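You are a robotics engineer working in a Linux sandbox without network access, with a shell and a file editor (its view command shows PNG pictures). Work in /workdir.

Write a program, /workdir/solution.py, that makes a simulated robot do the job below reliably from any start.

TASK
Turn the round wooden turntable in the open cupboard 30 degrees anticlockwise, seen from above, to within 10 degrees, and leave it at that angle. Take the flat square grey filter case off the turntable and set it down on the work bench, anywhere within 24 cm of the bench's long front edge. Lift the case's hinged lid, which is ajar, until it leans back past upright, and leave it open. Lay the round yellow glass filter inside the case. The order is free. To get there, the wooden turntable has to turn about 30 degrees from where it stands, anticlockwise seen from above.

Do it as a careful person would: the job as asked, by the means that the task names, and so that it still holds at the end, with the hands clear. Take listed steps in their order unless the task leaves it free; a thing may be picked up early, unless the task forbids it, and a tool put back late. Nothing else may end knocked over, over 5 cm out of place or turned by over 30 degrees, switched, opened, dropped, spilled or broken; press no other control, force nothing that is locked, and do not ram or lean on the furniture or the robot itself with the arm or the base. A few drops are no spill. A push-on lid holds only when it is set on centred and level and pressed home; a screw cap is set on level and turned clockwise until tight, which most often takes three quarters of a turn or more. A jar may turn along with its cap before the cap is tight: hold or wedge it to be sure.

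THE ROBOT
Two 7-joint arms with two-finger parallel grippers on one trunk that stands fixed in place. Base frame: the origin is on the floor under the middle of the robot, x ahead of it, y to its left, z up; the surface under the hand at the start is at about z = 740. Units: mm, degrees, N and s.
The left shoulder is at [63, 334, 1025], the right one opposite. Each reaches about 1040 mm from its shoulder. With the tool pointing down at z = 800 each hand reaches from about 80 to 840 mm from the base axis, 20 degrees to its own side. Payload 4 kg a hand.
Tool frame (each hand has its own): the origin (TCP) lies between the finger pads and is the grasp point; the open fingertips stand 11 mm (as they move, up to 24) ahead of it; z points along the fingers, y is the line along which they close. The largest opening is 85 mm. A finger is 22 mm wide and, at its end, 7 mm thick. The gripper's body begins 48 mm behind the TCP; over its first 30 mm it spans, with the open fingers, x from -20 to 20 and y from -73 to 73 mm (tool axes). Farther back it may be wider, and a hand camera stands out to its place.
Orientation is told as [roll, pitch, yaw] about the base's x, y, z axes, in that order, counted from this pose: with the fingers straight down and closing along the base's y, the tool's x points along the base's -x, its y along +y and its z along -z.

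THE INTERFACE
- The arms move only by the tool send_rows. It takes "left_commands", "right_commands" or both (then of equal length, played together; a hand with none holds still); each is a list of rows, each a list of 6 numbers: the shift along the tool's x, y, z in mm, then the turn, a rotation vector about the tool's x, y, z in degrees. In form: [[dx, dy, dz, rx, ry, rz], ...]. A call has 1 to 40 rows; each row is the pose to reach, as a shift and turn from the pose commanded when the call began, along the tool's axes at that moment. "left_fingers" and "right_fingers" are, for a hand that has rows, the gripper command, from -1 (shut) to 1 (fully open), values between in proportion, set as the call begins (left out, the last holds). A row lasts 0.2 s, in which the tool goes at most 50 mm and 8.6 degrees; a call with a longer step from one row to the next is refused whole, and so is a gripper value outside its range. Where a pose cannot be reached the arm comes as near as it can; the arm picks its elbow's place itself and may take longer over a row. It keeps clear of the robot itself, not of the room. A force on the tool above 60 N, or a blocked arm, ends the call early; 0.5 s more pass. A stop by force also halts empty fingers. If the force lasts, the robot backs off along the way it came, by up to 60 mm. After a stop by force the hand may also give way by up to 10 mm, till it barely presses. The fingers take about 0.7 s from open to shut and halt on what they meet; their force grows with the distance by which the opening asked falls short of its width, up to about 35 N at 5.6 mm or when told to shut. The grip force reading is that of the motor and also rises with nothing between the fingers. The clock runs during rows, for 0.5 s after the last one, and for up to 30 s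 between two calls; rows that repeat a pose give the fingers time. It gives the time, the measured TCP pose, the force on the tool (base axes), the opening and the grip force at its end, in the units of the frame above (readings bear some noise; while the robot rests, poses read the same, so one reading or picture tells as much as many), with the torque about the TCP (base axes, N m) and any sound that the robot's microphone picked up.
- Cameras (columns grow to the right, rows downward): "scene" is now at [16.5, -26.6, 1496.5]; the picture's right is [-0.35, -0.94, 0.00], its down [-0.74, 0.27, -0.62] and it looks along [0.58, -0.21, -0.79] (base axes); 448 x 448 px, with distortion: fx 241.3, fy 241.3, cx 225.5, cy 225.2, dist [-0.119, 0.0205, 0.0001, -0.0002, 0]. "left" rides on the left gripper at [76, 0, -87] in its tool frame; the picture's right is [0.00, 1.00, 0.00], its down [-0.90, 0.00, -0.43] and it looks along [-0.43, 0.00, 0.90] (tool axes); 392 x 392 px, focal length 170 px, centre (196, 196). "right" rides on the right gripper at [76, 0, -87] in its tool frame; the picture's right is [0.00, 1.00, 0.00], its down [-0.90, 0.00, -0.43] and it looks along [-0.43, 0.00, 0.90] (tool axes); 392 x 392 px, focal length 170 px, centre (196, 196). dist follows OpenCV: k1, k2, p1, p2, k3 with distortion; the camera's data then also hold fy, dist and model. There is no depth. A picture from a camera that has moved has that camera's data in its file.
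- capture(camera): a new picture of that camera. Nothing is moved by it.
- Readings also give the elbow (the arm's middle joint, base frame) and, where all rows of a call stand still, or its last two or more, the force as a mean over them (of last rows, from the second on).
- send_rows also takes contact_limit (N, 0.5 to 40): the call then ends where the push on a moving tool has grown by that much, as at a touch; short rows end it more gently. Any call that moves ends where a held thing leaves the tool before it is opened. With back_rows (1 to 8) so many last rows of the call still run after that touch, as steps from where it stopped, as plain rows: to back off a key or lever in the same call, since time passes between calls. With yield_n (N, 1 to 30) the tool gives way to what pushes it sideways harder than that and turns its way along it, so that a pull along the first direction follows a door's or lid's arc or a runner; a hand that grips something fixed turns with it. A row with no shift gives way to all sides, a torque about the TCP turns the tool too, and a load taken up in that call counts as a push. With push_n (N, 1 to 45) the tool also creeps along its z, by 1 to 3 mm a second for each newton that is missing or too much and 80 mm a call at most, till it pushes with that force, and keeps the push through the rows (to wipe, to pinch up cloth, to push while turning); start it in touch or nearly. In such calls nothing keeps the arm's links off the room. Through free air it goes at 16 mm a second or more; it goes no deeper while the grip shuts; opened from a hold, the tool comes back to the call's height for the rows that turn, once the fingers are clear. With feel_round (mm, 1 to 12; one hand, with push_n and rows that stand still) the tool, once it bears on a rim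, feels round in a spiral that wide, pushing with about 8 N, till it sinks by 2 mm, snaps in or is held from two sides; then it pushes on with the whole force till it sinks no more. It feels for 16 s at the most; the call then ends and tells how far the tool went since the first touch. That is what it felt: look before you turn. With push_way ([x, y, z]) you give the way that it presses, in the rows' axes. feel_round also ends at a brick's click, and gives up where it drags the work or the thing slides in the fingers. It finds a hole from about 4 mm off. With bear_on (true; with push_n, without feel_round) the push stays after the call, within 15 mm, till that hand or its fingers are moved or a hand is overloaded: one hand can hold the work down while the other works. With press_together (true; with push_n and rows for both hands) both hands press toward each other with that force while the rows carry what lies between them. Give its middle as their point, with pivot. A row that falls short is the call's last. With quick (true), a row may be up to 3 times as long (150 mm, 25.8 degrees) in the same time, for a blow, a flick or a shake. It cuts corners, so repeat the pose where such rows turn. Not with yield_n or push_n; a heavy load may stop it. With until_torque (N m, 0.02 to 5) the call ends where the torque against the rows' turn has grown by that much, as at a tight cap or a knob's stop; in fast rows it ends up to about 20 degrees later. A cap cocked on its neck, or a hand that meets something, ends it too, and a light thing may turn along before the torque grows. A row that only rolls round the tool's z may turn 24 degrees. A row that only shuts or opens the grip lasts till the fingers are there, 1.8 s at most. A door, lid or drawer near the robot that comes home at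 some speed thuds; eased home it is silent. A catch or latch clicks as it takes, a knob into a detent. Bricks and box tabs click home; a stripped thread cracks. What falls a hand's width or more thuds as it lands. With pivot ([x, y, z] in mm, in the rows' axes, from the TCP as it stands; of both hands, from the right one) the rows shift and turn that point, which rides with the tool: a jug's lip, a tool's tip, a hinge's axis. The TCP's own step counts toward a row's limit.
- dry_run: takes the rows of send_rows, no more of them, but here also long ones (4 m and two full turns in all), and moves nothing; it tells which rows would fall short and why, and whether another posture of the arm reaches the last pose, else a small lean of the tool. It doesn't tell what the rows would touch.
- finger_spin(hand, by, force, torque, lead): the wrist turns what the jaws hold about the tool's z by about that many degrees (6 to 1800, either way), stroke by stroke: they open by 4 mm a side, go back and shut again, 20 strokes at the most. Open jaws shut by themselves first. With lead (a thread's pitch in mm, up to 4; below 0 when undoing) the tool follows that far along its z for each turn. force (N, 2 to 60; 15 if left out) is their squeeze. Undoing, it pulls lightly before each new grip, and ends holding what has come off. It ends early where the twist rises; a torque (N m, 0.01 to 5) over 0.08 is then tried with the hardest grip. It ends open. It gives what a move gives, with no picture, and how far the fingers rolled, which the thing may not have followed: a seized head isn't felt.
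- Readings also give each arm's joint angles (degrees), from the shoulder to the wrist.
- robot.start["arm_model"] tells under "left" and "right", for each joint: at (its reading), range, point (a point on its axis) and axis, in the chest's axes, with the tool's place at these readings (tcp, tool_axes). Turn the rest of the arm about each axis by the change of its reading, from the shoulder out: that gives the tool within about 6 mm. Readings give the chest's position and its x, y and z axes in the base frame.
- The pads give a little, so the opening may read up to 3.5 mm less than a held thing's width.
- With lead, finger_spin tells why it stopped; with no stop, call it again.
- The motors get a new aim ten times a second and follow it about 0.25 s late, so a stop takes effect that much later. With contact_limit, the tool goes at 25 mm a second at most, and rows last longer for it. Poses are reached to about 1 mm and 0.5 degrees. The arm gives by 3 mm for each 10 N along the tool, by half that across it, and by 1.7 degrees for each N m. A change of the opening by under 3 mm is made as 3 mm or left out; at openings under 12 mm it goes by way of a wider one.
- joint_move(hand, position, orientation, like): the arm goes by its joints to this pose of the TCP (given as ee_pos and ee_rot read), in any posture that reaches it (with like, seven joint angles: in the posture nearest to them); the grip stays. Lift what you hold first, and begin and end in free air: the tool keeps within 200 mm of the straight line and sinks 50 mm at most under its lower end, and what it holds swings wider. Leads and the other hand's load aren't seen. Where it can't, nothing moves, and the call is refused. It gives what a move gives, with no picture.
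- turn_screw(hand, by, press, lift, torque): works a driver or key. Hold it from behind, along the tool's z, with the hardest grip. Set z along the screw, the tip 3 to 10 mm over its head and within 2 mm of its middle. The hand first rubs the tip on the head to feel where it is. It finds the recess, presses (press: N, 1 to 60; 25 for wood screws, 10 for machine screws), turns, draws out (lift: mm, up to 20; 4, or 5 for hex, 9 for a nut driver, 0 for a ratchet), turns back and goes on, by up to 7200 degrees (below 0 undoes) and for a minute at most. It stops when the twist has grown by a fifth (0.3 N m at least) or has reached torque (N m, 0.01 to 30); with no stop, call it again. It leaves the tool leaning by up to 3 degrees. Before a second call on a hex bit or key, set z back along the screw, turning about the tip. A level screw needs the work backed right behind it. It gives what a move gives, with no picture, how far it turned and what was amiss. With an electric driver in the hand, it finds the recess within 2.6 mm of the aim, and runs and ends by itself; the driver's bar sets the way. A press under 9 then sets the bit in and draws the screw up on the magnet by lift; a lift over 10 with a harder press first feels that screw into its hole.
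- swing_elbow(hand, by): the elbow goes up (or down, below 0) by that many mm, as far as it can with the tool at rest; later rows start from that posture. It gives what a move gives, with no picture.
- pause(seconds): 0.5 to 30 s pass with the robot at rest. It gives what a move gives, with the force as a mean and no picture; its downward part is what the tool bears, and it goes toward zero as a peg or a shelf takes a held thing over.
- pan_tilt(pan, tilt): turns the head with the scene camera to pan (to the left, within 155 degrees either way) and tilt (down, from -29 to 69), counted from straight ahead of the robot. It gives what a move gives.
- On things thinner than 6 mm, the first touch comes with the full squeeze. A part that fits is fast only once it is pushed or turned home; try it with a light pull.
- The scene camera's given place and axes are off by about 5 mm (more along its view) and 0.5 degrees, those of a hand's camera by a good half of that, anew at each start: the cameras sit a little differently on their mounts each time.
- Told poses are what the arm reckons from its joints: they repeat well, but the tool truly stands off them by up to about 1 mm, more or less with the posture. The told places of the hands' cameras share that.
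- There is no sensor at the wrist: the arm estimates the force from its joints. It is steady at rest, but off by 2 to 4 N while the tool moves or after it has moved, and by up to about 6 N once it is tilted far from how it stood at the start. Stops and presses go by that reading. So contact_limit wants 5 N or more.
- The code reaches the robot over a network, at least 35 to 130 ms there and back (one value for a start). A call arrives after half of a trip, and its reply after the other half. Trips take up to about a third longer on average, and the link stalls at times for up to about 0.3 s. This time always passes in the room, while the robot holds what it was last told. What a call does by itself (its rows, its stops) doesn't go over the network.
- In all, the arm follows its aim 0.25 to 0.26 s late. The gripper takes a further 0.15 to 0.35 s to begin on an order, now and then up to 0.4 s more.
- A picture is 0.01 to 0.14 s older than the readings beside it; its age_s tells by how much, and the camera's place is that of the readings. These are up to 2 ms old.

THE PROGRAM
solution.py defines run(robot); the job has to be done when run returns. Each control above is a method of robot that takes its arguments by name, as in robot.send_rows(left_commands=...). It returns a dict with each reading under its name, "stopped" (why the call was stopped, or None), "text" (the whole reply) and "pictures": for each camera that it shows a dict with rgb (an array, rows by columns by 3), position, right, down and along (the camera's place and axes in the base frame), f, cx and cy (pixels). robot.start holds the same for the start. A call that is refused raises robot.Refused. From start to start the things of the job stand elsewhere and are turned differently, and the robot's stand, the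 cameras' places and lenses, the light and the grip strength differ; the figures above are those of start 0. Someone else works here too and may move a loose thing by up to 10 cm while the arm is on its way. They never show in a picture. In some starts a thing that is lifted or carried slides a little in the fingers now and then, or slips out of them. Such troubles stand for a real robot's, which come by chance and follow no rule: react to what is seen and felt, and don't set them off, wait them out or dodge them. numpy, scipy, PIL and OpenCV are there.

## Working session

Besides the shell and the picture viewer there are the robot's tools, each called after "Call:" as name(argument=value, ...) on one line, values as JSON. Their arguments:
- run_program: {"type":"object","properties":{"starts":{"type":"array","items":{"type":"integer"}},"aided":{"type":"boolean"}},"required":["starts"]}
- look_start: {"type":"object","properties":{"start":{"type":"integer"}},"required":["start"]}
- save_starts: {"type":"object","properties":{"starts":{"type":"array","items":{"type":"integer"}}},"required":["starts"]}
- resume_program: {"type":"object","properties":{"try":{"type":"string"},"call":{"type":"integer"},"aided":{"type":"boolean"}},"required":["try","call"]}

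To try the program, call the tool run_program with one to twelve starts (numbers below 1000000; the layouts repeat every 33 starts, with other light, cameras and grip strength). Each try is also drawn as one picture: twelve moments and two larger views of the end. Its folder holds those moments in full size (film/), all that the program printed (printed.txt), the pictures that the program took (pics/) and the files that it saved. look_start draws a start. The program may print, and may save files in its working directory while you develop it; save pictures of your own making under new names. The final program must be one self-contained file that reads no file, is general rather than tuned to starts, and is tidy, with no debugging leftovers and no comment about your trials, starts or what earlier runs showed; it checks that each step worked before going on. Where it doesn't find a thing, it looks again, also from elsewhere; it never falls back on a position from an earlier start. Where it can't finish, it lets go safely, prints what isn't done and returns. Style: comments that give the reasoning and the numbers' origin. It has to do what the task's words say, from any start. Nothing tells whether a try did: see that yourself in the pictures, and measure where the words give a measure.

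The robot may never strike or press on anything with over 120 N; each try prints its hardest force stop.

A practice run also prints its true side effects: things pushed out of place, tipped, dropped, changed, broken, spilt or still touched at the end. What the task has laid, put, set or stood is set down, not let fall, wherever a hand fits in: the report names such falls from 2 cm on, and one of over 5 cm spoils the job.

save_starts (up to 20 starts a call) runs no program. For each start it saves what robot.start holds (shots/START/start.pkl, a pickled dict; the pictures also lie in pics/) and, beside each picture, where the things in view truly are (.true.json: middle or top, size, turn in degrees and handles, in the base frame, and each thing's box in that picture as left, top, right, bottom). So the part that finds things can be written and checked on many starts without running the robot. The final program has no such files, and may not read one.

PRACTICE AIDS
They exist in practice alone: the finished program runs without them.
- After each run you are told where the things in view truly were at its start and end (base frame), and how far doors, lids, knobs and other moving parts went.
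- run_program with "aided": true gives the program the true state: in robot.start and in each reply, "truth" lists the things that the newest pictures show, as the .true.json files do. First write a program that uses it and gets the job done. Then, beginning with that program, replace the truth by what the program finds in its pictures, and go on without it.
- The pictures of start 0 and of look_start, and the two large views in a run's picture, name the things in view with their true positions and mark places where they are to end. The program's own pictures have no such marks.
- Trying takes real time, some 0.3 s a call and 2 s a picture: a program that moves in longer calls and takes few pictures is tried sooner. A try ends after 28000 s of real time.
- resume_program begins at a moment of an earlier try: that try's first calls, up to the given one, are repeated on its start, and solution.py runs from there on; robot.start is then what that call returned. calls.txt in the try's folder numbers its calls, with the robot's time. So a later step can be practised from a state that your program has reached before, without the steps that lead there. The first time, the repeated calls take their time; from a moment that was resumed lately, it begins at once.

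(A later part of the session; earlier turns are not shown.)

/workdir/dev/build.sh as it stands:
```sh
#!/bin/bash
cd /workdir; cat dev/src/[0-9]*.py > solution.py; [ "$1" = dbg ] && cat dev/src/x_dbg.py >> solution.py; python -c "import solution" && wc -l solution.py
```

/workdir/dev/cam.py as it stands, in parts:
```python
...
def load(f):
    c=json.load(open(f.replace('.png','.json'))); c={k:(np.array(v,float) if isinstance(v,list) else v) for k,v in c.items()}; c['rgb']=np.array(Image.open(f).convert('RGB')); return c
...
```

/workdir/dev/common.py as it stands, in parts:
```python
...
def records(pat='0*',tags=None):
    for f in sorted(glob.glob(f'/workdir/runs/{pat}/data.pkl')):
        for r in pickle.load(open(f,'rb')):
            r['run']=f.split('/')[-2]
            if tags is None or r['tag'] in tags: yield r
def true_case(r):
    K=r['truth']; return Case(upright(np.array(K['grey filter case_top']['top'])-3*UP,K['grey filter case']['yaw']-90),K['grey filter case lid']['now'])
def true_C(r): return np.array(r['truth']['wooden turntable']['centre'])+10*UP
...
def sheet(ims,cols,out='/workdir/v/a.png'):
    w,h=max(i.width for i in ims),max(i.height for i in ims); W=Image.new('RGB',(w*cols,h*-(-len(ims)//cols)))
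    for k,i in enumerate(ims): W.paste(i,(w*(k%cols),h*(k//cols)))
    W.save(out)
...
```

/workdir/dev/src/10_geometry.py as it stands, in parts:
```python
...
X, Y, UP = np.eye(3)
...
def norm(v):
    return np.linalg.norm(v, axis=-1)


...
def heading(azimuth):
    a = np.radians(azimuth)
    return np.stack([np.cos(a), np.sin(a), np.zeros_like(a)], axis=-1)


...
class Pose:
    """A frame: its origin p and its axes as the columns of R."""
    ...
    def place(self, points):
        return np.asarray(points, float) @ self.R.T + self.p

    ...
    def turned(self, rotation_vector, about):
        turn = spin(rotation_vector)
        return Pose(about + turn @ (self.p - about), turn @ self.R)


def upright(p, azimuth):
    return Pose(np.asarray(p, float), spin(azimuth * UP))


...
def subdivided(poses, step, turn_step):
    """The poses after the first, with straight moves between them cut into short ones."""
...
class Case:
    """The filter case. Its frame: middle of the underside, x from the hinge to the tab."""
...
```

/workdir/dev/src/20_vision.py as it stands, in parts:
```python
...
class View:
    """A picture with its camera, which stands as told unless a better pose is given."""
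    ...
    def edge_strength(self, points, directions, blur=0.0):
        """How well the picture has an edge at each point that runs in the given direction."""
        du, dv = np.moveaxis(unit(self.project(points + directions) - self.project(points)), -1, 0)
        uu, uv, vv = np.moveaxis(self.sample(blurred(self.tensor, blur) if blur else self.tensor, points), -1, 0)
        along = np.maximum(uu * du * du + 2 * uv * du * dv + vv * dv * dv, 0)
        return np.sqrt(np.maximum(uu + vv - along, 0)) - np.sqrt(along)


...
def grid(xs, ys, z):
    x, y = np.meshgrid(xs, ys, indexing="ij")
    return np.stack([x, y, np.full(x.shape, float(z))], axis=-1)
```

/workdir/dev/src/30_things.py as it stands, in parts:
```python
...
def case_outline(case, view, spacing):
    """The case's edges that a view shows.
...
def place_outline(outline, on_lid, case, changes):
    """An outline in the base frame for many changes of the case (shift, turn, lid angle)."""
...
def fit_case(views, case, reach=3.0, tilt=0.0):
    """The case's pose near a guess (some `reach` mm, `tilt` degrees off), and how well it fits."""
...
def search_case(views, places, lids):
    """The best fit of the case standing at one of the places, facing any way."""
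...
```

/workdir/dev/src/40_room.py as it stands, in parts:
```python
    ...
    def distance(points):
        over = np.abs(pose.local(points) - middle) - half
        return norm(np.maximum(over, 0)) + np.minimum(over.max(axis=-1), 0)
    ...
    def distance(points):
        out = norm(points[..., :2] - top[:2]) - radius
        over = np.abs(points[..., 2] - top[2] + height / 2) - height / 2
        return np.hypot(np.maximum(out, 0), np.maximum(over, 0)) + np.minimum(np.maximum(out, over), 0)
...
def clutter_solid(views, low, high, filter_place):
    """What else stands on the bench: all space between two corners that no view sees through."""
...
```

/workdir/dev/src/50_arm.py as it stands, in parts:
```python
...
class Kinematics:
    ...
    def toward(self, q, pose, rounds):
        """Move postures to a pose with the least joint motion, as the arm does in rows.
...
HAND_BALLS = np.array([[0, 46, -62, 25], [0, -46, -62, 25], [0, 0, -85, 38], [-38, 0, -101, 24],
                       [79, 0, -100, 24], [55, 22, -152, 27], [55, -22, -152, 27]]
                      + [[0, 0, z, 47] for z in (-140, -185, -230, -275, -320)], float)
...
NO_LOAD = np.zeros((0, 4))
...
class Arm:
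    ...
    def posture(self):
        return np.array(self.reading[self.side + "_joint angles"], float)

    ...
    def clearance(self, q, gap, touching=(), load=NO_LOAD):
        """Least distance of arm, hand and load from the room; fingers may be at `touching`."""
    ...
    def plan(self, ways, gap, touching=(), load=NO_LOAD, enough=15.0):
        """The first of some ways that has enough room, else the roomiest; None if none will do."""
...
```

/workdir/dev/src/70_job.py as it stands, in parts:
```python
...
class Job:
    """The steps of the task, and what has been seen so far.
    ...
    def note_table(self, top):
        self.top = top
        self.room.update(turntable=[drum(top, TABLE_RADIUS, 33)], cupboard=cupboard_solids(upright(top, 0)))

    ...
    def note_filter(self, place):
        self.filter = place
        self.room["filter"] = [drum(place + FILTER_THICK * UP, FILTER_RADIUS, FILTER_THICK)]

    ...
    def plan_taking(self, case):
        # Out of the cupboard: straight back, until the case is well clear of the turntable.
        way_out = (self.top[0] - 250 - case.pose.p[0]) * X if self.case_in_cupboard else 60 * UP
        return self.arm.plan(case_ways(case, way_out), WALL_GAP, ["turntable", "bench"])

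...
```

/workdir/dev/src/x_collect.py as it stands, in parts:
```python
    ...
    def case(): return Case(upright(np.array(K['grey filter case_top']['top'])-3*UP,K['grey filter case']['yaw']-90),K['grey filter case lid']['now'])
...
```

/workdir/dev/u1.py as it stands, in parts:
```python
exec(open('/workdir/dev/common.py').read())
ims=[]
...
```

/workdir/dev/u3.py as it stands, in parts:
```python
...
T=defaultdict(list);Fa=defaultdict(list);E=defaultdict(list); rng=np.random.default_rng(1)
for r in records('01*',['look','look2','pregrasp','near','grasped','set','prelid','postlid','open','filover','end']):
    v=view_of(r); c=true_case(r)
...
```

```bash
cd /workdir && sed -i 's/if self.room.distance(place, \["clutter", "filter", "cupboard"\]) < 110:/if self.room.distance(place[None], ["clutter", "filter", "cupboard"]) < 110:/' dev/src/70_job.py && grep -n 'place\[None\]' dev/src/70_job.py && dev/build.sh dbg && cut -c1-200 runs/012_start0/log.txt | head -48
```

```text
227:            if self.room.distance(place[None], ["clutter", "filter", "cupboard"]) < 110:
1282 solution.py
  [0] camera_mount Pose([ 77.2   0.3 -85.2]) 1.72 
  [0] feel None t6.7 [ 291.9  606.2 1208.9] gap 85.0 F[0.6, 0.6, 0.7] q[-22.   8.  36.  69.  -5. 104. 151.] 
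  [0] feel None t10.5 [ 376.9 -415.4 1209.3] gap 85.0 F[1.6, 0.9, -1.8] q[  3.   3.  20.  74.  -1. 104. 150.] 
PIC 0 run/run/attempt/survey [[910.0, -190.0, 973.0], -0.0] [[834.0, -85.0, 990.0], -135.0, 0] [24.6] [[250.0, 65.0, 743.0], 0]
  [1] camera_mount Pose([ 77.3   0.5 -85.2]) 1.86 
  [1] find_bench_edge 192.00 
  [1] find_bench_edge 192.00 
  [1] find_bench_edge None 
PIC 1 run/attempt/survey/head_views [[910.0, -190.0, 973.0], -0.0] [[834.0, -85.0, 990.0], -135.0, 0] [24.6] [[250.0, 65.0, 743.0], 0]
  [1] fit_turntable [ 913.6 -200.3  983. ] 1.22 
  [1] find_filter [249.3  65.  740. ] 0.86 
  [1] find_filter [251.7  69.7 740. ] 0.82 
  [1] find_filter [   2. -390.  740.] 0.00 
  [1] plan Plan([ 663.6 -180.3 1073. ] z[ 0.9  0.  -0.5] q[-18.  29. -59. 111. -72. -46.  72.] sp56) 
  [1] travel None t23.1 [ 663.7 -180.2 1072.7] gap 85.0 F[0.9, 1.8, -1.3] q[-16.  27. -55. 111. -73. -43.  71.] 
PIC 2 look_at_table/view_from/hand_view [[910.0, -190.0, 973.0], -0.0] [[834.0, -85.0, 990.0], -135.0, 0] [24.6] [[250.0, 65.0, 743.0], 0]
  [1] fit_turntable [ 908.3 -192.5  983. ] 1.53 
  [3] search_case Case([836.8 -85.7 983. ] f134.7 l24.4) 1.14 
  [4] grain_direction 17.00 61.95 
  [4] look_at_table True turned 0.0
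  [4] plan Plan([ 684.2 -153.2 1045.3] z[ 0.8 -0.2 -0.5] q[  8.  34. -40. 101. -81. -61.  63.] sp48) 
  [4] handy_angle 30.00 
  [4] plan Plan([ 673.5 -158.9  973. ] z[ 1.  -0.3 -0. ] q[ 33.  53.  -8. 115. -52. -88. 104.] sp21) 
  [4] feel None t27.7 [ 663.7 -180.  1073. ] gap 45.2 F[1.1, 1.7, -1.7] q[-16.  27. -55. 111. -73. -43.  71.] 
  [4] travel None t30.8 [ 673.9 -158.7  973.1] gap 45.2 F[-0.2, -1.2, -0.8] q[ 31.  54. -10. 114. -52. -89. 105.] 
  [4] feel None t34.4 [ 746.2 -178.9  972.8] gap 45.2 F[-0.4, -0.2, -1.4] q[ 26.  55.  -6. 105. -46. -80. 108.] 
  [4] feel None t36.3 [ 745.6 -178.   972.5] gap 21.1 F[0.8, -0.1, -2.3] q[ 26.  55.  -6. 105. -46. -80. 108.] 
  [4] feel None t38.9 [ 760.1 -259.5  972.2] gap 21.1 F[1.7, 6.3, -1.3] q[  1.  53.   4. 115.  18. -79.  83.] 
  [4] feel None t40.7 [ 760.3 -259.9  972.4] gap 44.9 F[-0.9, 1.4, -1.0] q[  1.  53.   4. 115.  18. -79.  83.] 
  [4] feel None t42.5 [ 686.9 -281.   972.8] gap 44.9 F[0.6, 2.3, -2.1] q[ -2.  51.   6. 129.  20. -91.  86.] 
  [4] plan Plan([ 658.3 -172.5 1073. ] z[ 0.9  0.  -0.5] q[-15.  27. -56. 111. -73. -45.  70.] sp56) 
  [4] feel None t44.0 [ 687.8 -281.1  973. ] gap 84.6 F[0.1, 2.9, -1.5] q[ -2.  51.   6. 128.  20. -91.  86.] 
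  [4] travel None t51.2 [ 658.1 -172.6 1073.2] gap 84.6 F[1.4, 1.0, -2.4] q[-13.  25. -52. 111. -73. -42.  69.] 
PIC 3 look_at_table/view_from/hand_view [[910.0, -190.0, 973.0], 29.2] [[792.0, -135.0, 990.0], -106.0, 0] [24.6] [[250.0, 65.0, 743.0], 0]
  [4] fit_turntable [ 907.6 -191.3  983. ] 1.53 
  [7] search_case Case([ 794.4 -135.1  983. ] f164.0 l24.9) 1.31 
  [7] grain_direction 46.50 41.59 
  [7] look_at_table True turned 29.5
  [7] plan Plan([ 685.5 -151.2 1045.3] z[ 0.8 -0.2 -0.5] q[ 11.  34. -36. 100. -82. -60.  63.] sp49) 
Traceback (most recent call last):
  File "solution.py", line 1279, in run
    try: _run(R())
         ~~~~^^^^^
  File "solution.py", line 1236, in run
    undone = [name for name, step in steps.items() if not attempt(robot, name, step)]
                                                          ~~~~~~~^^^^^^^^^^^^^^^^^^^
  File "solution.py", line 1221, in attempt
    step()
```

Call:
run_program(starts=[0,16], aided=true)

```text
start 0: the program ran to its end; ended at 204 s after 77 calls; force stops 0; side effects: none; picture: runs/013_start0/film.png
truly, at the start (base frame, mm): wooden turntable middle [910.0, -190.0, 973.0], turned to -0.0 degrees (shut 0.0, open 360.0); grey filter case middle [834.0, -85.0, 990.0], turned -135.0 degrees; bench front strip top [315.0, 0.0, 740.0], turned -90.0 degrees; grey filter case lid middle [838.0, -88.0, 1020.0], turned to 24.6 degrees (shut 0.0, open 125.0); yellow filter middle [250.0, 65.0, 743.0], turned 54.0 degrees; grey filter case top [835.0, -85.0, 986.0], turned -135.0 degrees; wide-angle lens front cap middle [482.0, 68.0, 841.0], turned -70.0 degrees; wide-angle lens focus ring middle [482.0, 68.0, 804.0], turned to 0.0 degrees (shut 0.0, open 120.0); cupboard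 wing latch middle [540.0, -545.0, 1172.0], turned to 90.0 degrees (shut 0.0, open 90.0); wide-angle lens middle [482.0, 68.0, 792.0], turned -70.0 degrees; ultra-wide lens front cap middle [480.0, -70.0, 799.0], turned -115.0 degrees
truly, at the end (base frame, mm): wooden turntable middle [910.0, -190.0, 973.0], turned to 30.7 degrees (shut 0.0, open 360.0); grey filter case middle [330.0, -268.0, 747.0], turned 179.0 degrees; bench front strip top [315.0, 0.0, 740.0], turned -90.0 degrees; grey filter case lid middle [329.0, -341.0, 798.0], turned to 118.2 degrees (shut 0.0, open 125.0); yellow filter middle [250.0, 65.0, 743.0], turned 54.0 degrees; grey filter case top [330.0, -269.0, 743.0], turned 179.0 degrees; cupboard wing latch middle [540.0, -545.0, 1172.0], turned to 90.0 degrees (shut 0.0, open 90.0); right cupboard door middle [646.0, -455.0, 990.0], turned to 128.0 degrees (shut 0.0, open 128.0)
truly, parts that move: wooden turntable turns from 0 (shut) to 360 (open) degrees: -0 at the start, -0 to 30.7 on the way, 30.7 at the end; grey filter case lid turns from 0 (shut) to 125 (open) degrees: 24.6 at the start, 23.6 to 118.3 on the way, 118.2 at the end; wide-angle lens focus ring turns from 0 (shut) to 120 (open) degrees: 0 at the start, 0 to 0 on the way, 0 at the end; cupboard wing latch turns from 0 (shut) to 90 (open) degrees: 90 at the start, 90 to 90 on the way, 90 at the end; right cupboard door turns from 0 (shut) to 128 (open) degrees: 128 at the start, 128 to 128 on the way, 128 at the end; telephoto lens aperture ring turns from 0 (shut) to 51 (open) degrees: 0 at the start, 0 to 0 on the way, 0 at the end; telephoto lens focus ring turns from 0 (shut) to 120 (open) degrees: 0 at the start, 0 to 0 on the way, 0 at the end; portrait lens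 focus ring turns from 0 (shut) to 120 (open) degrees: 0 at the start, 0 to 0 on the way, 0 at the end
laying the filter in the case: the case does not stand open in the bench's front strip
laying the filter in the case: the case does not stand open in the bench's front strip
laying the filter in the case: the case does not stand open in the bench's front strip
laying the filter in the case: the case does not stand open in the bench's front strip
laying the filter in the case: the case does not stand open in the bench's front strip
Not done: laying the filter in the case

start 16: the program ran to its end; ended at 111 s after 36 calls; force stops 0; side effects: none; picture: runs/013_start16/film.png
truly, at the start (base frame, mm): wooden turntable middle [910.0, -190.0, 973.0], turned to -0.0 degrees (shut 0.0, open 360.0); grey filter case middle [832.0, -114.0, 990.0], turned 45.0 degrees; bench front strip top [315.0, 0.0, 740.0], turned -90.0 degrees; grey filter case lid middle [828.0, -110.0, 1020.0], turned to 24.6 degrees (shut 0.0, open 125.0); yellow filter middle [360.0, 55.0, 743.0], turned -128.0 degrees; grey filter case top [831.0, -113.0, 986.0], turned 45.0 degrees; wide-angle lens front cap middle [482.0, 68.0, 841.0], turned -70.0 degrees; wide-angle lens focus ring middle [482.0, 68.0, 804.0], turned to 0.0 degrees (shut 0.0, open 120.0); wide-angle lens middle [482.0, 68.0, 792.0], turned -70.0 degrees
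truly, at the end (base frame, mm): wooden turntable middle [910.0, -190.0, 973.0], turned to 29.2 degrees (shut 0.0, open 360.0); grey filter case middle [804.0, -162.0, 990.0], turned 74.0 degrees; bench front strip top [315.0, 0.0, 740.0], turned -90.0 degrees; grey filter case lid middle [800.0, -160.0, 1020.0], turned to 24.6 degrees (shut 0.0, open 125.0); yellow filter middle [360.0, 55.0, 743.0], turned -128.0 degrees; grey filter case top [803.0, -161.0, 986.0], turned 74.0 degrees; cupboard wing latch middle [540.0, -545.0, 1172.0], turned to 90.0 degrees (shut 0.0, open 90.0); right cupboard door middle [646.0, -455.0, 990.0], turned to 128.0 degrees (shut 0.0, open 128.0)
truly, parts that move: wooden turntable turns from 0 (shut) to 360 (open) degrees: -0 at the start, -0 to 29.2 on the way, 29.2 at the end; grey filter case lid turns from 0 (shut) to 125 (open) degrees: 24.6 at the start, 24.6 to 24.6 on the way, 24.6 at the end; wide-angle lens focus ring turns from 0 (shut) to 120 (open) degrees: 0 at the start, 0 to 0 on the way, 0 at the end; right cupboard door turns from 0 (shut) to 128 (open) degrees: 128 at the start, 128 to 128 on the way, 128 at the end; cupboard wing latch turns from 0 (shut) to 90 (open) degrees: 90 at the start, 90 to 90 on the way, 90 at the end; ultra-wide lens focus ring turns from 0 (shut) to 120 (open) degrees: 0 at the start, 0 to 0 on the way, 0 at the end; telephoto lens aperture ring turns from 0 (shut) to 51 (open) degrees: 0 at the start, 0 to 0 on the way, 0 at the end; macro lens aperture ring turns from 0 (shut) to 60 (open) degrees: 0 at the start, 0 to 0 on the way, 0 at the end
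setting the case on the bench: there is no free way for the arm
setting the case on the bench: there is no free way for the arm
setting the case on the bench: there is no free way for the arm
setting the case on the bench: there is no free way for the arm
setting the case on the bench: there is no free way for the arm
opening the lid: the case is not on the bench
opening the lid: the case is not on the bench
opening the lid: the case is not on the bench
opening the lid: the case is not on the bench
opening the lid: the case is not on the bench
laying the filter in the case: the case does not stand open in the bench's front strip
laying the filter in the case: the case does not stand open in the bench's front strip
laying the filter in the case: the case does not stand open in the bench's front strip
laying the filter in the case: the case does not stand open in the bench's front strip
laying the filter in the case: the case does not stand open in the bench's front strip
Not done: setting the case on the bench, opening the lid, laying the filter in the case
```

```bash
cd /workdir && sed -n '38,115p' runs/013_start0/log.txt | cut -c1-170 | sed 's/ q\[.*\] *$//' ; echo; sed -n '14,42p' runs/013_start16/log.txt | cut -c1-150
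```

```text
  [7] look_at_table True turned 30.0
  [7] plan Plan([ 685.6 -155.8 1045.3] z[ 0.8 -0.2 -0.5] q[  8.  34. -39. 101. -80. -59.  63.] sp47) 
  [7] plan Plan([ 281.5 -235.3  836. ] z[-0.  -0.9 -0.5] q[  43.   55.  -23.  110. -142.  -86.   -5.] sp18) 
  [8] plan Plan([ 358.  -163.8  826.6] z[-0.  -0.9 -0.4] q[  41.   66.  -27.   86. -136. -104.  -88.] sp14) 
  [8] plan_setting Case([ 327. -270.  740.] f90.0 l24.9) Plan([ 281.5 -235.3  836. ] z[-0.  -0.9 -0.5] q[  43.   55.  -23.  110. -142.  -86.   -5.] sp18) 
  [8] feel None t58.4 [ 658.7 -172.3 1072.8] gap 13.7 F[-0.8, 0.6, -0.7]
  [8] travel None t60.2 [ 685.3 -155.  1045.2] gap 13.7 F[-1.0, 0.6, -1.1]
PIC 4 take_case/confirm_case/hand_view [[910.0, -190.0, 973.0], 30.7] [[792.0, -137.0, 990.0], -105.0, 0] [24.5] [[250.0, 65.0, 743.0], 0]
  [8] confirm_case Case([ 793.7 -137.8  983. ] f165.2 l25.1) 
  [8] feel None t62.6 [ 710.9 -163.6 1029.9] gap 13.7 F[-1.3, 1.0, -2.2]
PIC 5 take_case/confirm_case/hand_view [[910.0, -190.0, 973.0], 30.7] [[792.0, -137.0, 990.0], -105.0, 0] [24.5] [[250.0, 65.0, 743.0], 0]
  [8] confirm_case Case([ 793.7 -137.3  983. ] f165.3 l24.9) 
  [8] feel None t65.4 [ 748.2 -172.5 1009.3] gap 13.7 F[-0.2, 2.7, -0.5]
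PIC 6 take_case/confirm_case/hand_view [[910.0, -190.0, 973.0], 30.7] [[792.0, -137.0, 990.0], -105.0, 0] [24.5] [[250.0, 65.0, 743.0], 0]
  [9] confirm_case Case([ 793.3 -137.2  983. ] f165.2 l24.7) 
  [9] feel None t67.0 [ 748.  -172.3 1009.7] gap 2.7 F[-0.1, 2.7, -0.4]
  [9] feel None t68.2 [ 748.2 -172.4 1025. ] gap 2.7 F[-0.3, 2.3, -2.0]
  [9] feel None t70.4 [ 612.5 -172.7 1024.1] gap 2.7 F[-0.3, 1.4, -2.1]
  [9] plan Plan([ 281.5 -235.3  836. ] z[-0.  -0.9 -0.5] q[  43.   55.  -23.  110. -142.  -86.   -5.] sp18) 
  [9] travel None t75.5 [ 281.  -235.3  835.6] gap 2.7 F[0.3, -1.6, -3.0]
  [9] feel stopped in row 19 (right hand): the force on the tool changed by as much as was asked; the commanded pose now lies on the row's line, as far along as  t80.0 [ 
  [9] lower 1.03 
  [9] feel None t81.2 [ 282.6 -235.4  767. ] gap 14.0 F[-0.1, -3.6, -1.3]
  [9] feel None t83.0 [ 281.7 -169.9  802.8] gap 14.0 F[-1.4, -2.5, -0.2]
  [9] plan Plan([ 374.9 -201.5  859.6] z[-0.4 -0.5 -0.8] q[  14.   51.  -36.   89. -149.  -91.   -6.] sp40) 
  [9] feel None t84.6 [ 281.6 -169.7  802.9] gap 85.0 F[-1.3, -2.5, 0.0]
  [9] travel None t89.3 [ 375.1 -201.4  859.8] gap 85.0 F[-0.7, -3.1, -1.0]
PIC 7 fetch_case/find_case/view_from/hand_view [[910.0, -190.0, 973.0], 30.7] [[328.0, -268.0, 747.0], 180.0, 0] [24.5] [[250.0, 65.0, 743.0], 0]
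  [11] search_case Case([ 326.4 -269.7  740. ] f89.5 l24.3) 1.26 
  [11] plan Plan([ 658.7 -171.3 1073. ] z[ 0.9  0.  -0.5] q[-15.  27. -56. 111. -73. -45.  70.] sp56) 
  [11] travel None t97.5 [ 658.1 -170.7 1072.6] gap 85.0 F[0.5, 1.4, -1.6]
PIC 8 look_at_table/view_from/hand_view [[910.0, -190.0, 973.0], 30.7] [[328.0, -268.0, 747.0], 180.0, 0] [24.5] [[250.0, 65.0, 743.0], 0]
  [12] fit_turntable [ 908.2 -191.4  983. ] 1.70 
  [12] grain_direction 47.50 47.24 
  [12] look_at_table False turned 30.0
  [12] plan Plan([ 374.8 -201.6  859.6] z[-0.4 -0.5 -0.8] q[  14.   51.  -36.   89. -149.  -91.   -6.] sp40) 
  [12] travel None t103.4 [ 374.5 -201.   859.5] gap 85.0 F[2.6, -2.6, -0.6]
PIC 9 open_lid/find_case/view_from/hand_view [[910.0, -190.0, 973.0], 30.7] [[328.0, -268.0, 747.0], 180.0, 0] [24.5] [[250.0, 65.0, 743.0], 0]
  [14] search_case Case([ 326.8 -269.5  740. ] f89.4 l24.2) 1.23 
  [15] plan Plan([ 358.8 -162.7  824.6] z[-0.  -0.9 -0.4] q[  41.   67.  -27.   84. -136. -105.  -88.] sp12) 
  [15] feel None t107.7 [ 374.5 -201.9  859.3] gap 24.6 F[1.6, -2.1, -2.1]
  [15] travel None t113.4 [ 358.9 -162.6  824.4] gap 24.6 F[-0.1, -3.1, -0.8]
PIC 10 open_lid/confirm_case/hand_view [[910.0, -190.0, 973.0], 30.7] [[328.0, -268.0, 747.0], 180.0, 0] [24.5] [[250.0, 65.0, 743.0], 0]
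  [15] confirm_case Case([ 327.6 -269.6  740. ] f89.6 l24.7) 
  [15] feel None t117.7 [ 357.4 -231.4  793.9] gap 24.6 F[1.1, -3.6, -0.3]
  [15] feel None t119.0 [ 357.4 -231.3  794.2] gap 3.9 F[1.8, -4.0, -0.3]
  [15] feel None t126.0 [ 357.  -363.2  838.4] gap 3.9 F[2.0, -0.6, -1.1]
  [15] feel None t127.2 [ 356.8 -363.   838.3] gap 24.2 F[1.2, -1.7, -0.1]
  [15] feel None t128.8 [ 356.4 -398.1  904.1] gap 24.2 F[1.7, 0.7, -3.1]
  [15] plan Plan([ 375.4 -201.5  859.6] z[-0.4 -0.5 -0.8] q[  13.   52.  -38.   89. -148.  -92.   -7.] sp39) 
  [15] feel None t130.3 [ 356.4 -398.   903.8] gap 85.0 F[1.9, 0.5, -2.9]
  [15] travel None t137.0 [ 374.8 -201.3  859.3] gap 85.0 F[1.3, -2.4, -1.6]
PIC 11 open_lid/find_case/view_from/hand_view [[910.0, -190.0, 973.0], 30.7] [[330.0, -268.0, 747.0], 179.0, 0] [118.2] [[250.0, 65.0, 743.0], 0]
  [18] search_case Case([ 154.6 -323.6  740. ] f-179.8 l126.0) 1.18 
  [19] plan Plan([ 238.2 -323.4  859.6] z[-0.6 -0.  -0.8] q[ -40.   56.  -66.  118. -150.  -80.  -49.] sp18) 
  [19] travel None t146.3 [ 238.2 -323.5  859.3] gap 85.0 F[4.2, -0.7, -1.6]
PIC 12 filter_inside/find_case/view_from/hand_view [[910.0, -190.0, 973.0], 30.7] [[330.0, -268.0, 747.0], 179.0, 0] [118.2] [[250.0, 65.0, 743.0], 0]
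  [22] search_case Case([ 145.3 -300.8  740. ] f89.8 l132.5) 0.69 
  [35] search_case Case([ 129.1 -404.1  740. ] f90.2 l59.2) 1.21 
laying the filter in the case: the case does not stand open in the bench's front strip
  [36] plan Plan([ 207.5 -375.3  859.6] z[-0.6 -0.2 -0.8] q[ -36.   48.  -59.  125. -146.  -78.  -32.] sp27) 
  [36] travel None t164.7 [ 207.4 -375.4  859.5] gap 85.0 F[1.7, 0.2, -1.6]
PIC 13 filter_inside/find_case/view_from/hand_view [[910.0, -190.0, 973.0], 30.7] [[330.0, -268.0, 747.0], 179.0, 0] [118.2] [[250.0, 65.0, 743.0], 0]
  [39] search_case Case([ 123.  -412.9  740. ] f90.1 l67.0) 1.00 
laying the filter in the case: the case does not stand open in the bench's front strip
  [39] plan Plan([ 191.5 -460.7  859.6] z[-0.5  0.4 -0.8] q[ -78.   52.  -61.  117. -150.  -80.  -39.] sp36) 
  [39] travel None t170.5 [ 191.2 -460.3  859.3] gap 85.0 F[3.0, -0.1, -0.2]
PIC 14 filter_inside/find_case/view_from/hand_view [[910.0, -190.0, 973.0], 30.7] [[330.0, -268.0, 747.0], 179.0, 0] [118.2] [[250.0, 65.0, 743.0], 0]
  [42] search_case Case([  24.3 -413.7  740. ] f179.6 l49.4) 0.72 
  [55] search_case Case([ 142.4 -330.6  740. ] f89.4 l-16.3) 1.00 
laying the filter in the case: the case does not stand open in the bench's front strip
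  [55] plan Plan([ 191.  -262.6  859.6] z[-0.4 -0.5 -0.8] q[   7.   43.  -52.  125. -151.  -73.  -29.] sp28) 
  [55] travel None t192.0 [ 190.8 -262.7  859. ] gap 85.0 F[0.8, -2.3, -0.8]
PIC 15 filter_inside/find_case/view_from/hand_view [[910.0, -190.0, 973.0], 30.7] [[330.0, -268.0, 747.0], 179.0, 0] [118.2] [[250.0, 65.0, 743.0], 0]
  [57] search_case Case([ 141.8 -206.4  740. ] f89.6 l-21.7) 1.14 
laying the filter in the case: the case does not stand open in the bench's front strip
  [58] plan Plan([ 190.2 -138.4  859.6] z[-0.4 -0.5 -0.8] q[  16.   62.  -69.  107. -147.  -88.  -49.] sp45) 
  [58] travel None t196.3 [ 189.6 -137.9  859.3] gap 85.0 F[1.3, -2.3, -1.7]

  [1] plan Plan([ 646.1 -160.9 1073. ] z[ 0.9  0.  -0.5] q[-10.  25. -51. 112. -74. -44.  68.] sp53) 
  [1] travel None t22.4 [ 646.2 -161.3 1072.2] gap 85.1 F[0.1, -2.8, 1.6] q[ -8.  23. -47. 112. -75. -42.  67.] 
PIC 2 look_at_table/view_from/hand_view [[910.0, -190.0, 973.0], -0.0] [[832.0, -114.0, 990.0], 45.0, 0] [24.6] [[360.0, 55.0, 743.0], 0]
  [1] fit_turntable [ 905.9 -190.6  983. ] 1.52 
  [4] search_case Case([ 831.  -113.9  983. ] f-44.8 l24.7) 1.03 
  [4] grain_direction 18.00 41.01 
  [4] look_at_table True turned 0.0
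  [4] plan None 
  [4] plan None 
  [4] plan None 
  [4] plan Plan([ 789.6 -186.9 1045.3] z[ 0.8  0.4 -0.5] q[  31.   42.   51.   92. -107.   52.  102.] sp3) 
  [5] plan None 
  [5] plan Plan([ 794.5 -157.  1045.3] z[ 0.8  0.2 -0.5] q[-25.  56. -74.  91. -63. -41. 103.] sp3) 
  [5] plan None 
  [5] plan Plan([ 807.  -129.3 1045.3] z[ 0.9  0.  -0.5] q[ -5.  47. -52.  84. -70. -47.  85.] sp1) 
  [5] plan None 
  [6] plan Plan([ 826.3 -105.8 1045.3] z[ 0.8 -0.2 -0.5] q[ 13.  50. -37.  68. -84. -58.  84.] sp1) 
  [6] plan None 
  [6] plan None 
  [6] plan None 
  [6] plan None 
  [6] plan Plan([ 790.1 -162.6 1045.3] z[ 0.6 -0.6 -0.5] q[ 25.  56. -23.  49. -99. -82.  80.] sp1) 
  [6] plan None 
  [7] plan Plan([ 786.8 -193.5 1045.3] z[ 0.8 -0.4 -0.5] q[ 14.  45. -28.  74. -90. -65.  75.] sp4) 
  [7] plan None 
  [7] plan Plan([ 791.6 -224.2 1045.3] z[ 0.8 -0.2 -0.5] q[ -3.  41. -40.  88. -77. -51.  75.] sp4) 
  [7] plan None 
  [7] plan Plan([ 804.2 -252.6 1045.3] z[ 0.9  0.  -0.5] q[-25.  48. -62.  92. -64. -42.  88.] sp1) 
  [8] plan None 
```

```bash
cd /workdir && cat >> dev/common.py <<'E'
_old_view_of=view_of
def view_of(r):
    if r['cam']=='right' and 'mount' in r: return View(r['pic'],r['mount'] and Pose(r['p'],r['R'])@Pose(*r['mount']))
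    return _old_view_of(r)
class Fake:
    def __init__(s,n): s.start=pickle.load(open(f'/workdir/shots/{n}/start.pkl','rb'))
def offline_job(n):
    import json
    j=Job(Fake(n)); T={t['name']+('_top' if 'top' in t else ''):t for t in json.load(open(f'/workdir/shots/{n}/pics/000_scene.true.json'))['things']}
    r=dict(truth=T); top=true_C(r); j.note_table(top); j.edge=top[0]-720; j.case=true_case(r)
    F=np.array(T['yellow filter']['centre']); F[2]=740; j.note_filter(F)
    views=[View(j.robot.start['pictures'][s]) for s in ('left','right')]
    j.room['clutter']=[clutter_solid(views,np.array([j.edge+15,-500,744]),np.array([top[0]-160,450,890]),F)]
    return j
def explain(j,plan,touching=(),load=NO_LOAD):
    kin=j.arm.kinematics; q=plan.posture[None]
    for pose in [plan.way[0]]+subdivided(plan.way,40,15):
        q,miss,ag=kin.toward(q,pose,5); balls=np.r_[HAND_BALLS]
        d={n:j.room.distance(pose.place(balls[:,:3]),[n])-balls[:,3] for n in j.room}; n=min(d,key=lambda n:d[n].min())
        print(pose.p.round(),q[0].round(),'ag',ag.round(3),'clear',j.arm.clearance(q,plan.gap,touching,load).round(),n,d[n].argmin(),d[n].min().round())
E
cat > dev/u4.py <<'E'
exec(open('/workdir/dev/common.py').read())
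j=offline_job(16)
for a in (-15,-30,120):
    c=replace(j.case,pose=j.case.pose.turned(a*UP,j.top)); P=j.plan_taking(c); print(a,P and P.spare)
    if P: explain(j,P,['turntable'])
ims=[]
for r in list(records('013_start0'))[11:12]:
    v=view_of(r); c=true_case(r); f,s=fit_case([v],c); print(f.pose.p-c.pose.p,f.lid,s); ims.append(Image.fromarray(v.rgb.astype(np.uint8)))
P=grid(np.arange(200,760,3),np.arange(-600,500,3),0); H=sum((j.room.distance(P+z*UP,['clutter'])<0)*5 for z in range(745,900,5))
ims.append(Image.fromarray((H[::-1,::-1]*1.6).astype(np.uint8)).convert('RGB')); sheet(ims,2)
E
python dev/u4.py
```

```text
-15 4.272242653399665
[ 790. -185. 1045.] [  29.   40.   47.   92. -106.   49.  103.] ag [0.15] clear [4.] cupboard 4 4.0
[ 818. -168. 1027.] [  29.   45.   46.   86. -108.   48.  101.] ag [0.14] clear [18.] cupboard 5 18.0
[ 846. -152. 1009.] [  28.   49.   45.   81. -109.   46.   98.] ag [0.14] clear [18.] turntable 3 18.0
[ 846. -152. 1024.] [  28.   48.   45.   80. -107.   46.   96.] ag [0.13] clear [15.] cupboard 5 15.0
[ 808. -152. 1024.] [  31.   44.   45.   89. -110.   46.  102.] ag [0.14] clear [22.] cupboard 4 22.0
[ 769. -152. 1024.] [  34.   40.   46.   97. -112.   46.  108.] ag [0.14] clear [33.] cupboard 4 33.0
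[ 730. -152. 1024.] [  37.   36.   47.  105. -115.   46.  114.] ag [0.14] clear [57.] turntable 0 57.0
[ 691. -152. 1024.] [  40.   32.   48.  112. -117.   46.  119.] ag [0.14] clear [81.] turntable 0 81.0
[ 653. -152. 1024.] [  43.   28.   50.  119. -120.   46.  125.] ag [0.14] clear [112.] turntable 0 112.0
-30 4.017340555008271
[ 795. -154. 1045.] [  52.   51.   73.   94. -115.   44.   82.] ag [0.14] clear [4.] cupboard 4 4.0
[ 827. -145. 1027.] [  49.   55.   71.   88. -116.   43.   80.] ag [0.13] clear [19.] cupboard 4 19.0
[ 858. -137. 1009.] [  46.   59.   69.   82. -116.   41.   76.] ag [0.13] clear [18.] turntable 3 18.0
[ 858. -137. 1024.] [  46.   58.   69.   81. -113.   41.   74.] ag [0.12] clear [15.] cupboard 5 15.0
[ 822. -137. 1024.] [  50.   55.   71.   89. -116.   42.   80.] ag [0.13] clear [22.] cupboard 4 22.0
[ 785. -137. 1024.] [  54.   53.   72.   97. -119.   43.   85.] ag [0.14] clear [28.] cupboard 4 28.0
[ 748. -137. 1024.] [  59.   50.   75.  104. -121.   43.   90.] ag [0.14] clear [51.] cupboard 4 51.0
[ 712. -137. 1024.] [  64.   48.   77.  111. -123.   44.   94.] ag [0.15] clear [77.] turntable 0 77.0
[ 675. -137. 1024.] [  69.   46.   80.  117. -125.   45.   97.] ag [0.15] clear [65.] turntable 0 106.0
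[ 638. -137. 1024.] [  74.   44.   84.  123. -126.   45.  101.] ag [0.14] clear [36.] turntable 0 138.0
120 2.9137543284428276
[ 798. -227. 1045.] [ -7.  45. -47.  87. -74. -55.  77.] ag [0.16] clear [3.] cupboard 4 3.0
[ 829. -236. 1027.] [ -7.  49. -46.  82. -72. -53.  79.] ag [0.15] clear [19.] cupboard 4 19.0
[ 861. -244. 1009.] [ -6.  53. -45.  76. -71. -51.  81.] ag [0.14] clear [18.] turntable 3 18.0
[ 861. -244. 1024.] [ -6.  52. -46.  75. -73. -51.  84.] ag [0.14] clear [15.] cupboard 6 15.0
[ 824. -244. 1024.] [ -8.  48. -46.  84. -71. -53.  78.] ag [0.15] clear [22.] cupboard 4 22.0
[ 787. -244. 1024.] [ -9.  45. -47.  92. -70. -54.  72.] ag [0.16] clear [27.] cupboard 4 27.0
[ 750. -244. 1024.] [-10.  41. -48.  99. -69. -56.  67.] ag [0.16] clear [50.] cupboard 4 50.0
[ 713. -244. 1024.] [-11.  38. -49. 106. -69. -58.  62.] ag [0.17] clear [77.] turntable 1 77.0
[ 675. -244. 1024.] [-11.  35. -50. 112. -69. -59.  58.] ag [0.17] clear [103.] turntable 1 106.0
[ 638. -244. 1024.] [-11.  32. -52. 118. -70. -61.  54.] ag [0.16] clear [120.] turntable 1 138.0
[-0.75  0.47  0.  ] 119.37838175083647 1.1669715305426154
```

View /workdir/v/a.png

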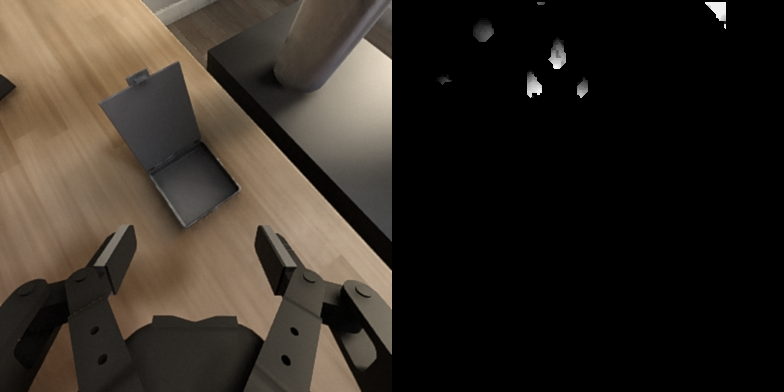

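```bash
cd /workdir && cat > dev/u5.py <<'E'
exec(open('/workdir/dev/common.py').read())
def feats(v,c):
    o,l,w=case_outline(c,v,3.5); e=v.edge_strength(*place_outline(o,l,c,np.zeros((1,7))))[0]
    s=np.clip(e,-1,1); part=lambda x,m:(x[m]@w[m])/max(w[m].sum(),1e-9)
    return [e@w,s@w,min(part(s,l),part(s,~l)),np.clip(e,-.6,.6)@w/.6]
rng=np.random.default_rng(1); T=[];F=[]
for r in list(records('011*',['look','look2','pregrasp','near','grasped','set','prelid','open']))+list(records('013_start0'))[2:12]:
    v=view_of(r); c=true_case(r)
    f,s=fit_case([v],c)
    if s<0.3: continue
    T.append((feats(v,f),r['tag']))
    g=Case(upright(c.pose.p+rng.uniform(20,70)*heading(rng.uniform(0,360)),c.facing),c.lid); f,s=fit_case([v],g)
    if norm(f.pose.p-c.pose.p)>10: F.append((feats(v,f),r['tag']))
for r in list(records('013_start0'))[7:17]:
    v=view_of(r); c=true_case(r); m=r['p']+130*r['R'][:,2]; m[2]=740
    P=(m+grid(np.arange(-200,200,8),np.arange(-200,200,8),0)).reshape(-1,3); P=P[norm(P-c.pose.p)>110]
    f,s=search_case([v],P,[25,118]); F.append((feats(v,f),'far'))
for k in range(4):
    print(k,'true',[(round(float(a[k]),2),t[-12:]) for a,t in sorted(T,key=lambda x:x[0][k])[:5]],np.median([a[k] for a,t in T]).round(2))
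    print(k,'false',[(round(float(a[k]),2),t[-12:]) for a,t in sorted(F,key=lambda x:-x[0][k])[:8]])
E
time python dev/u5.py
```

```text
0 true [(0.83, 'set'), (0.9, 'set'), (0.96, 'grasped'), (0.97, 'look'), (0.99, 'look')] 1.15
0 false [(1.29, 'far'), (0.91, 'far'), (0.88, 'far'), (0.86, 'far'), (0.84, 'far'), (0.83, 'look'), (0.8, 'far'), (0.79, 'far')]
1 true [(0.61, 'prelid'), (0.67, 'set'), (0.68, 'grasped'), (0.68, 'set'), (0.7, 'near')] 0.76
1 false [(0.6, 'far'), (0.56, 'far'), (0.54, 'far'), (0.52, 'far'), (0.48, 'far'), (0.43, 'far'), (0.42, 'look'), (0.41, 'om/hand_view')]
2 true [(0.31, 'grasped'), (0.34, 'prelid'), (0.36, 'grasped'), (0.37, 'grasped'), (0.38, 'grasped')] 0.71
2 false [(0.41, 'om/hand_view'), (0.38, 'far'), (0.38, 'far'), (0.38, 'look'), (0.36, 'set'), (0.34, 'far'), (0.33, 'near'), (0.32, 'look')]
3 true [(0.68, 'prelid'), (0.73, 'grasped'), (0.75, 'set'), (0.75, 'grasped'), (0.76, 'se/hand_view')] 0.83
3 false [(0.7, 'far'), (0.61, 'far'), (0.58, 'far'), (0.58, 'far'), (0.47, 'far'), (0.46, 'prelid'), (0.44, 'om/hand_view'), (0.43, 'look')]
real	1m12.877s
user	1m13.324s
sys	0m0.443s
```

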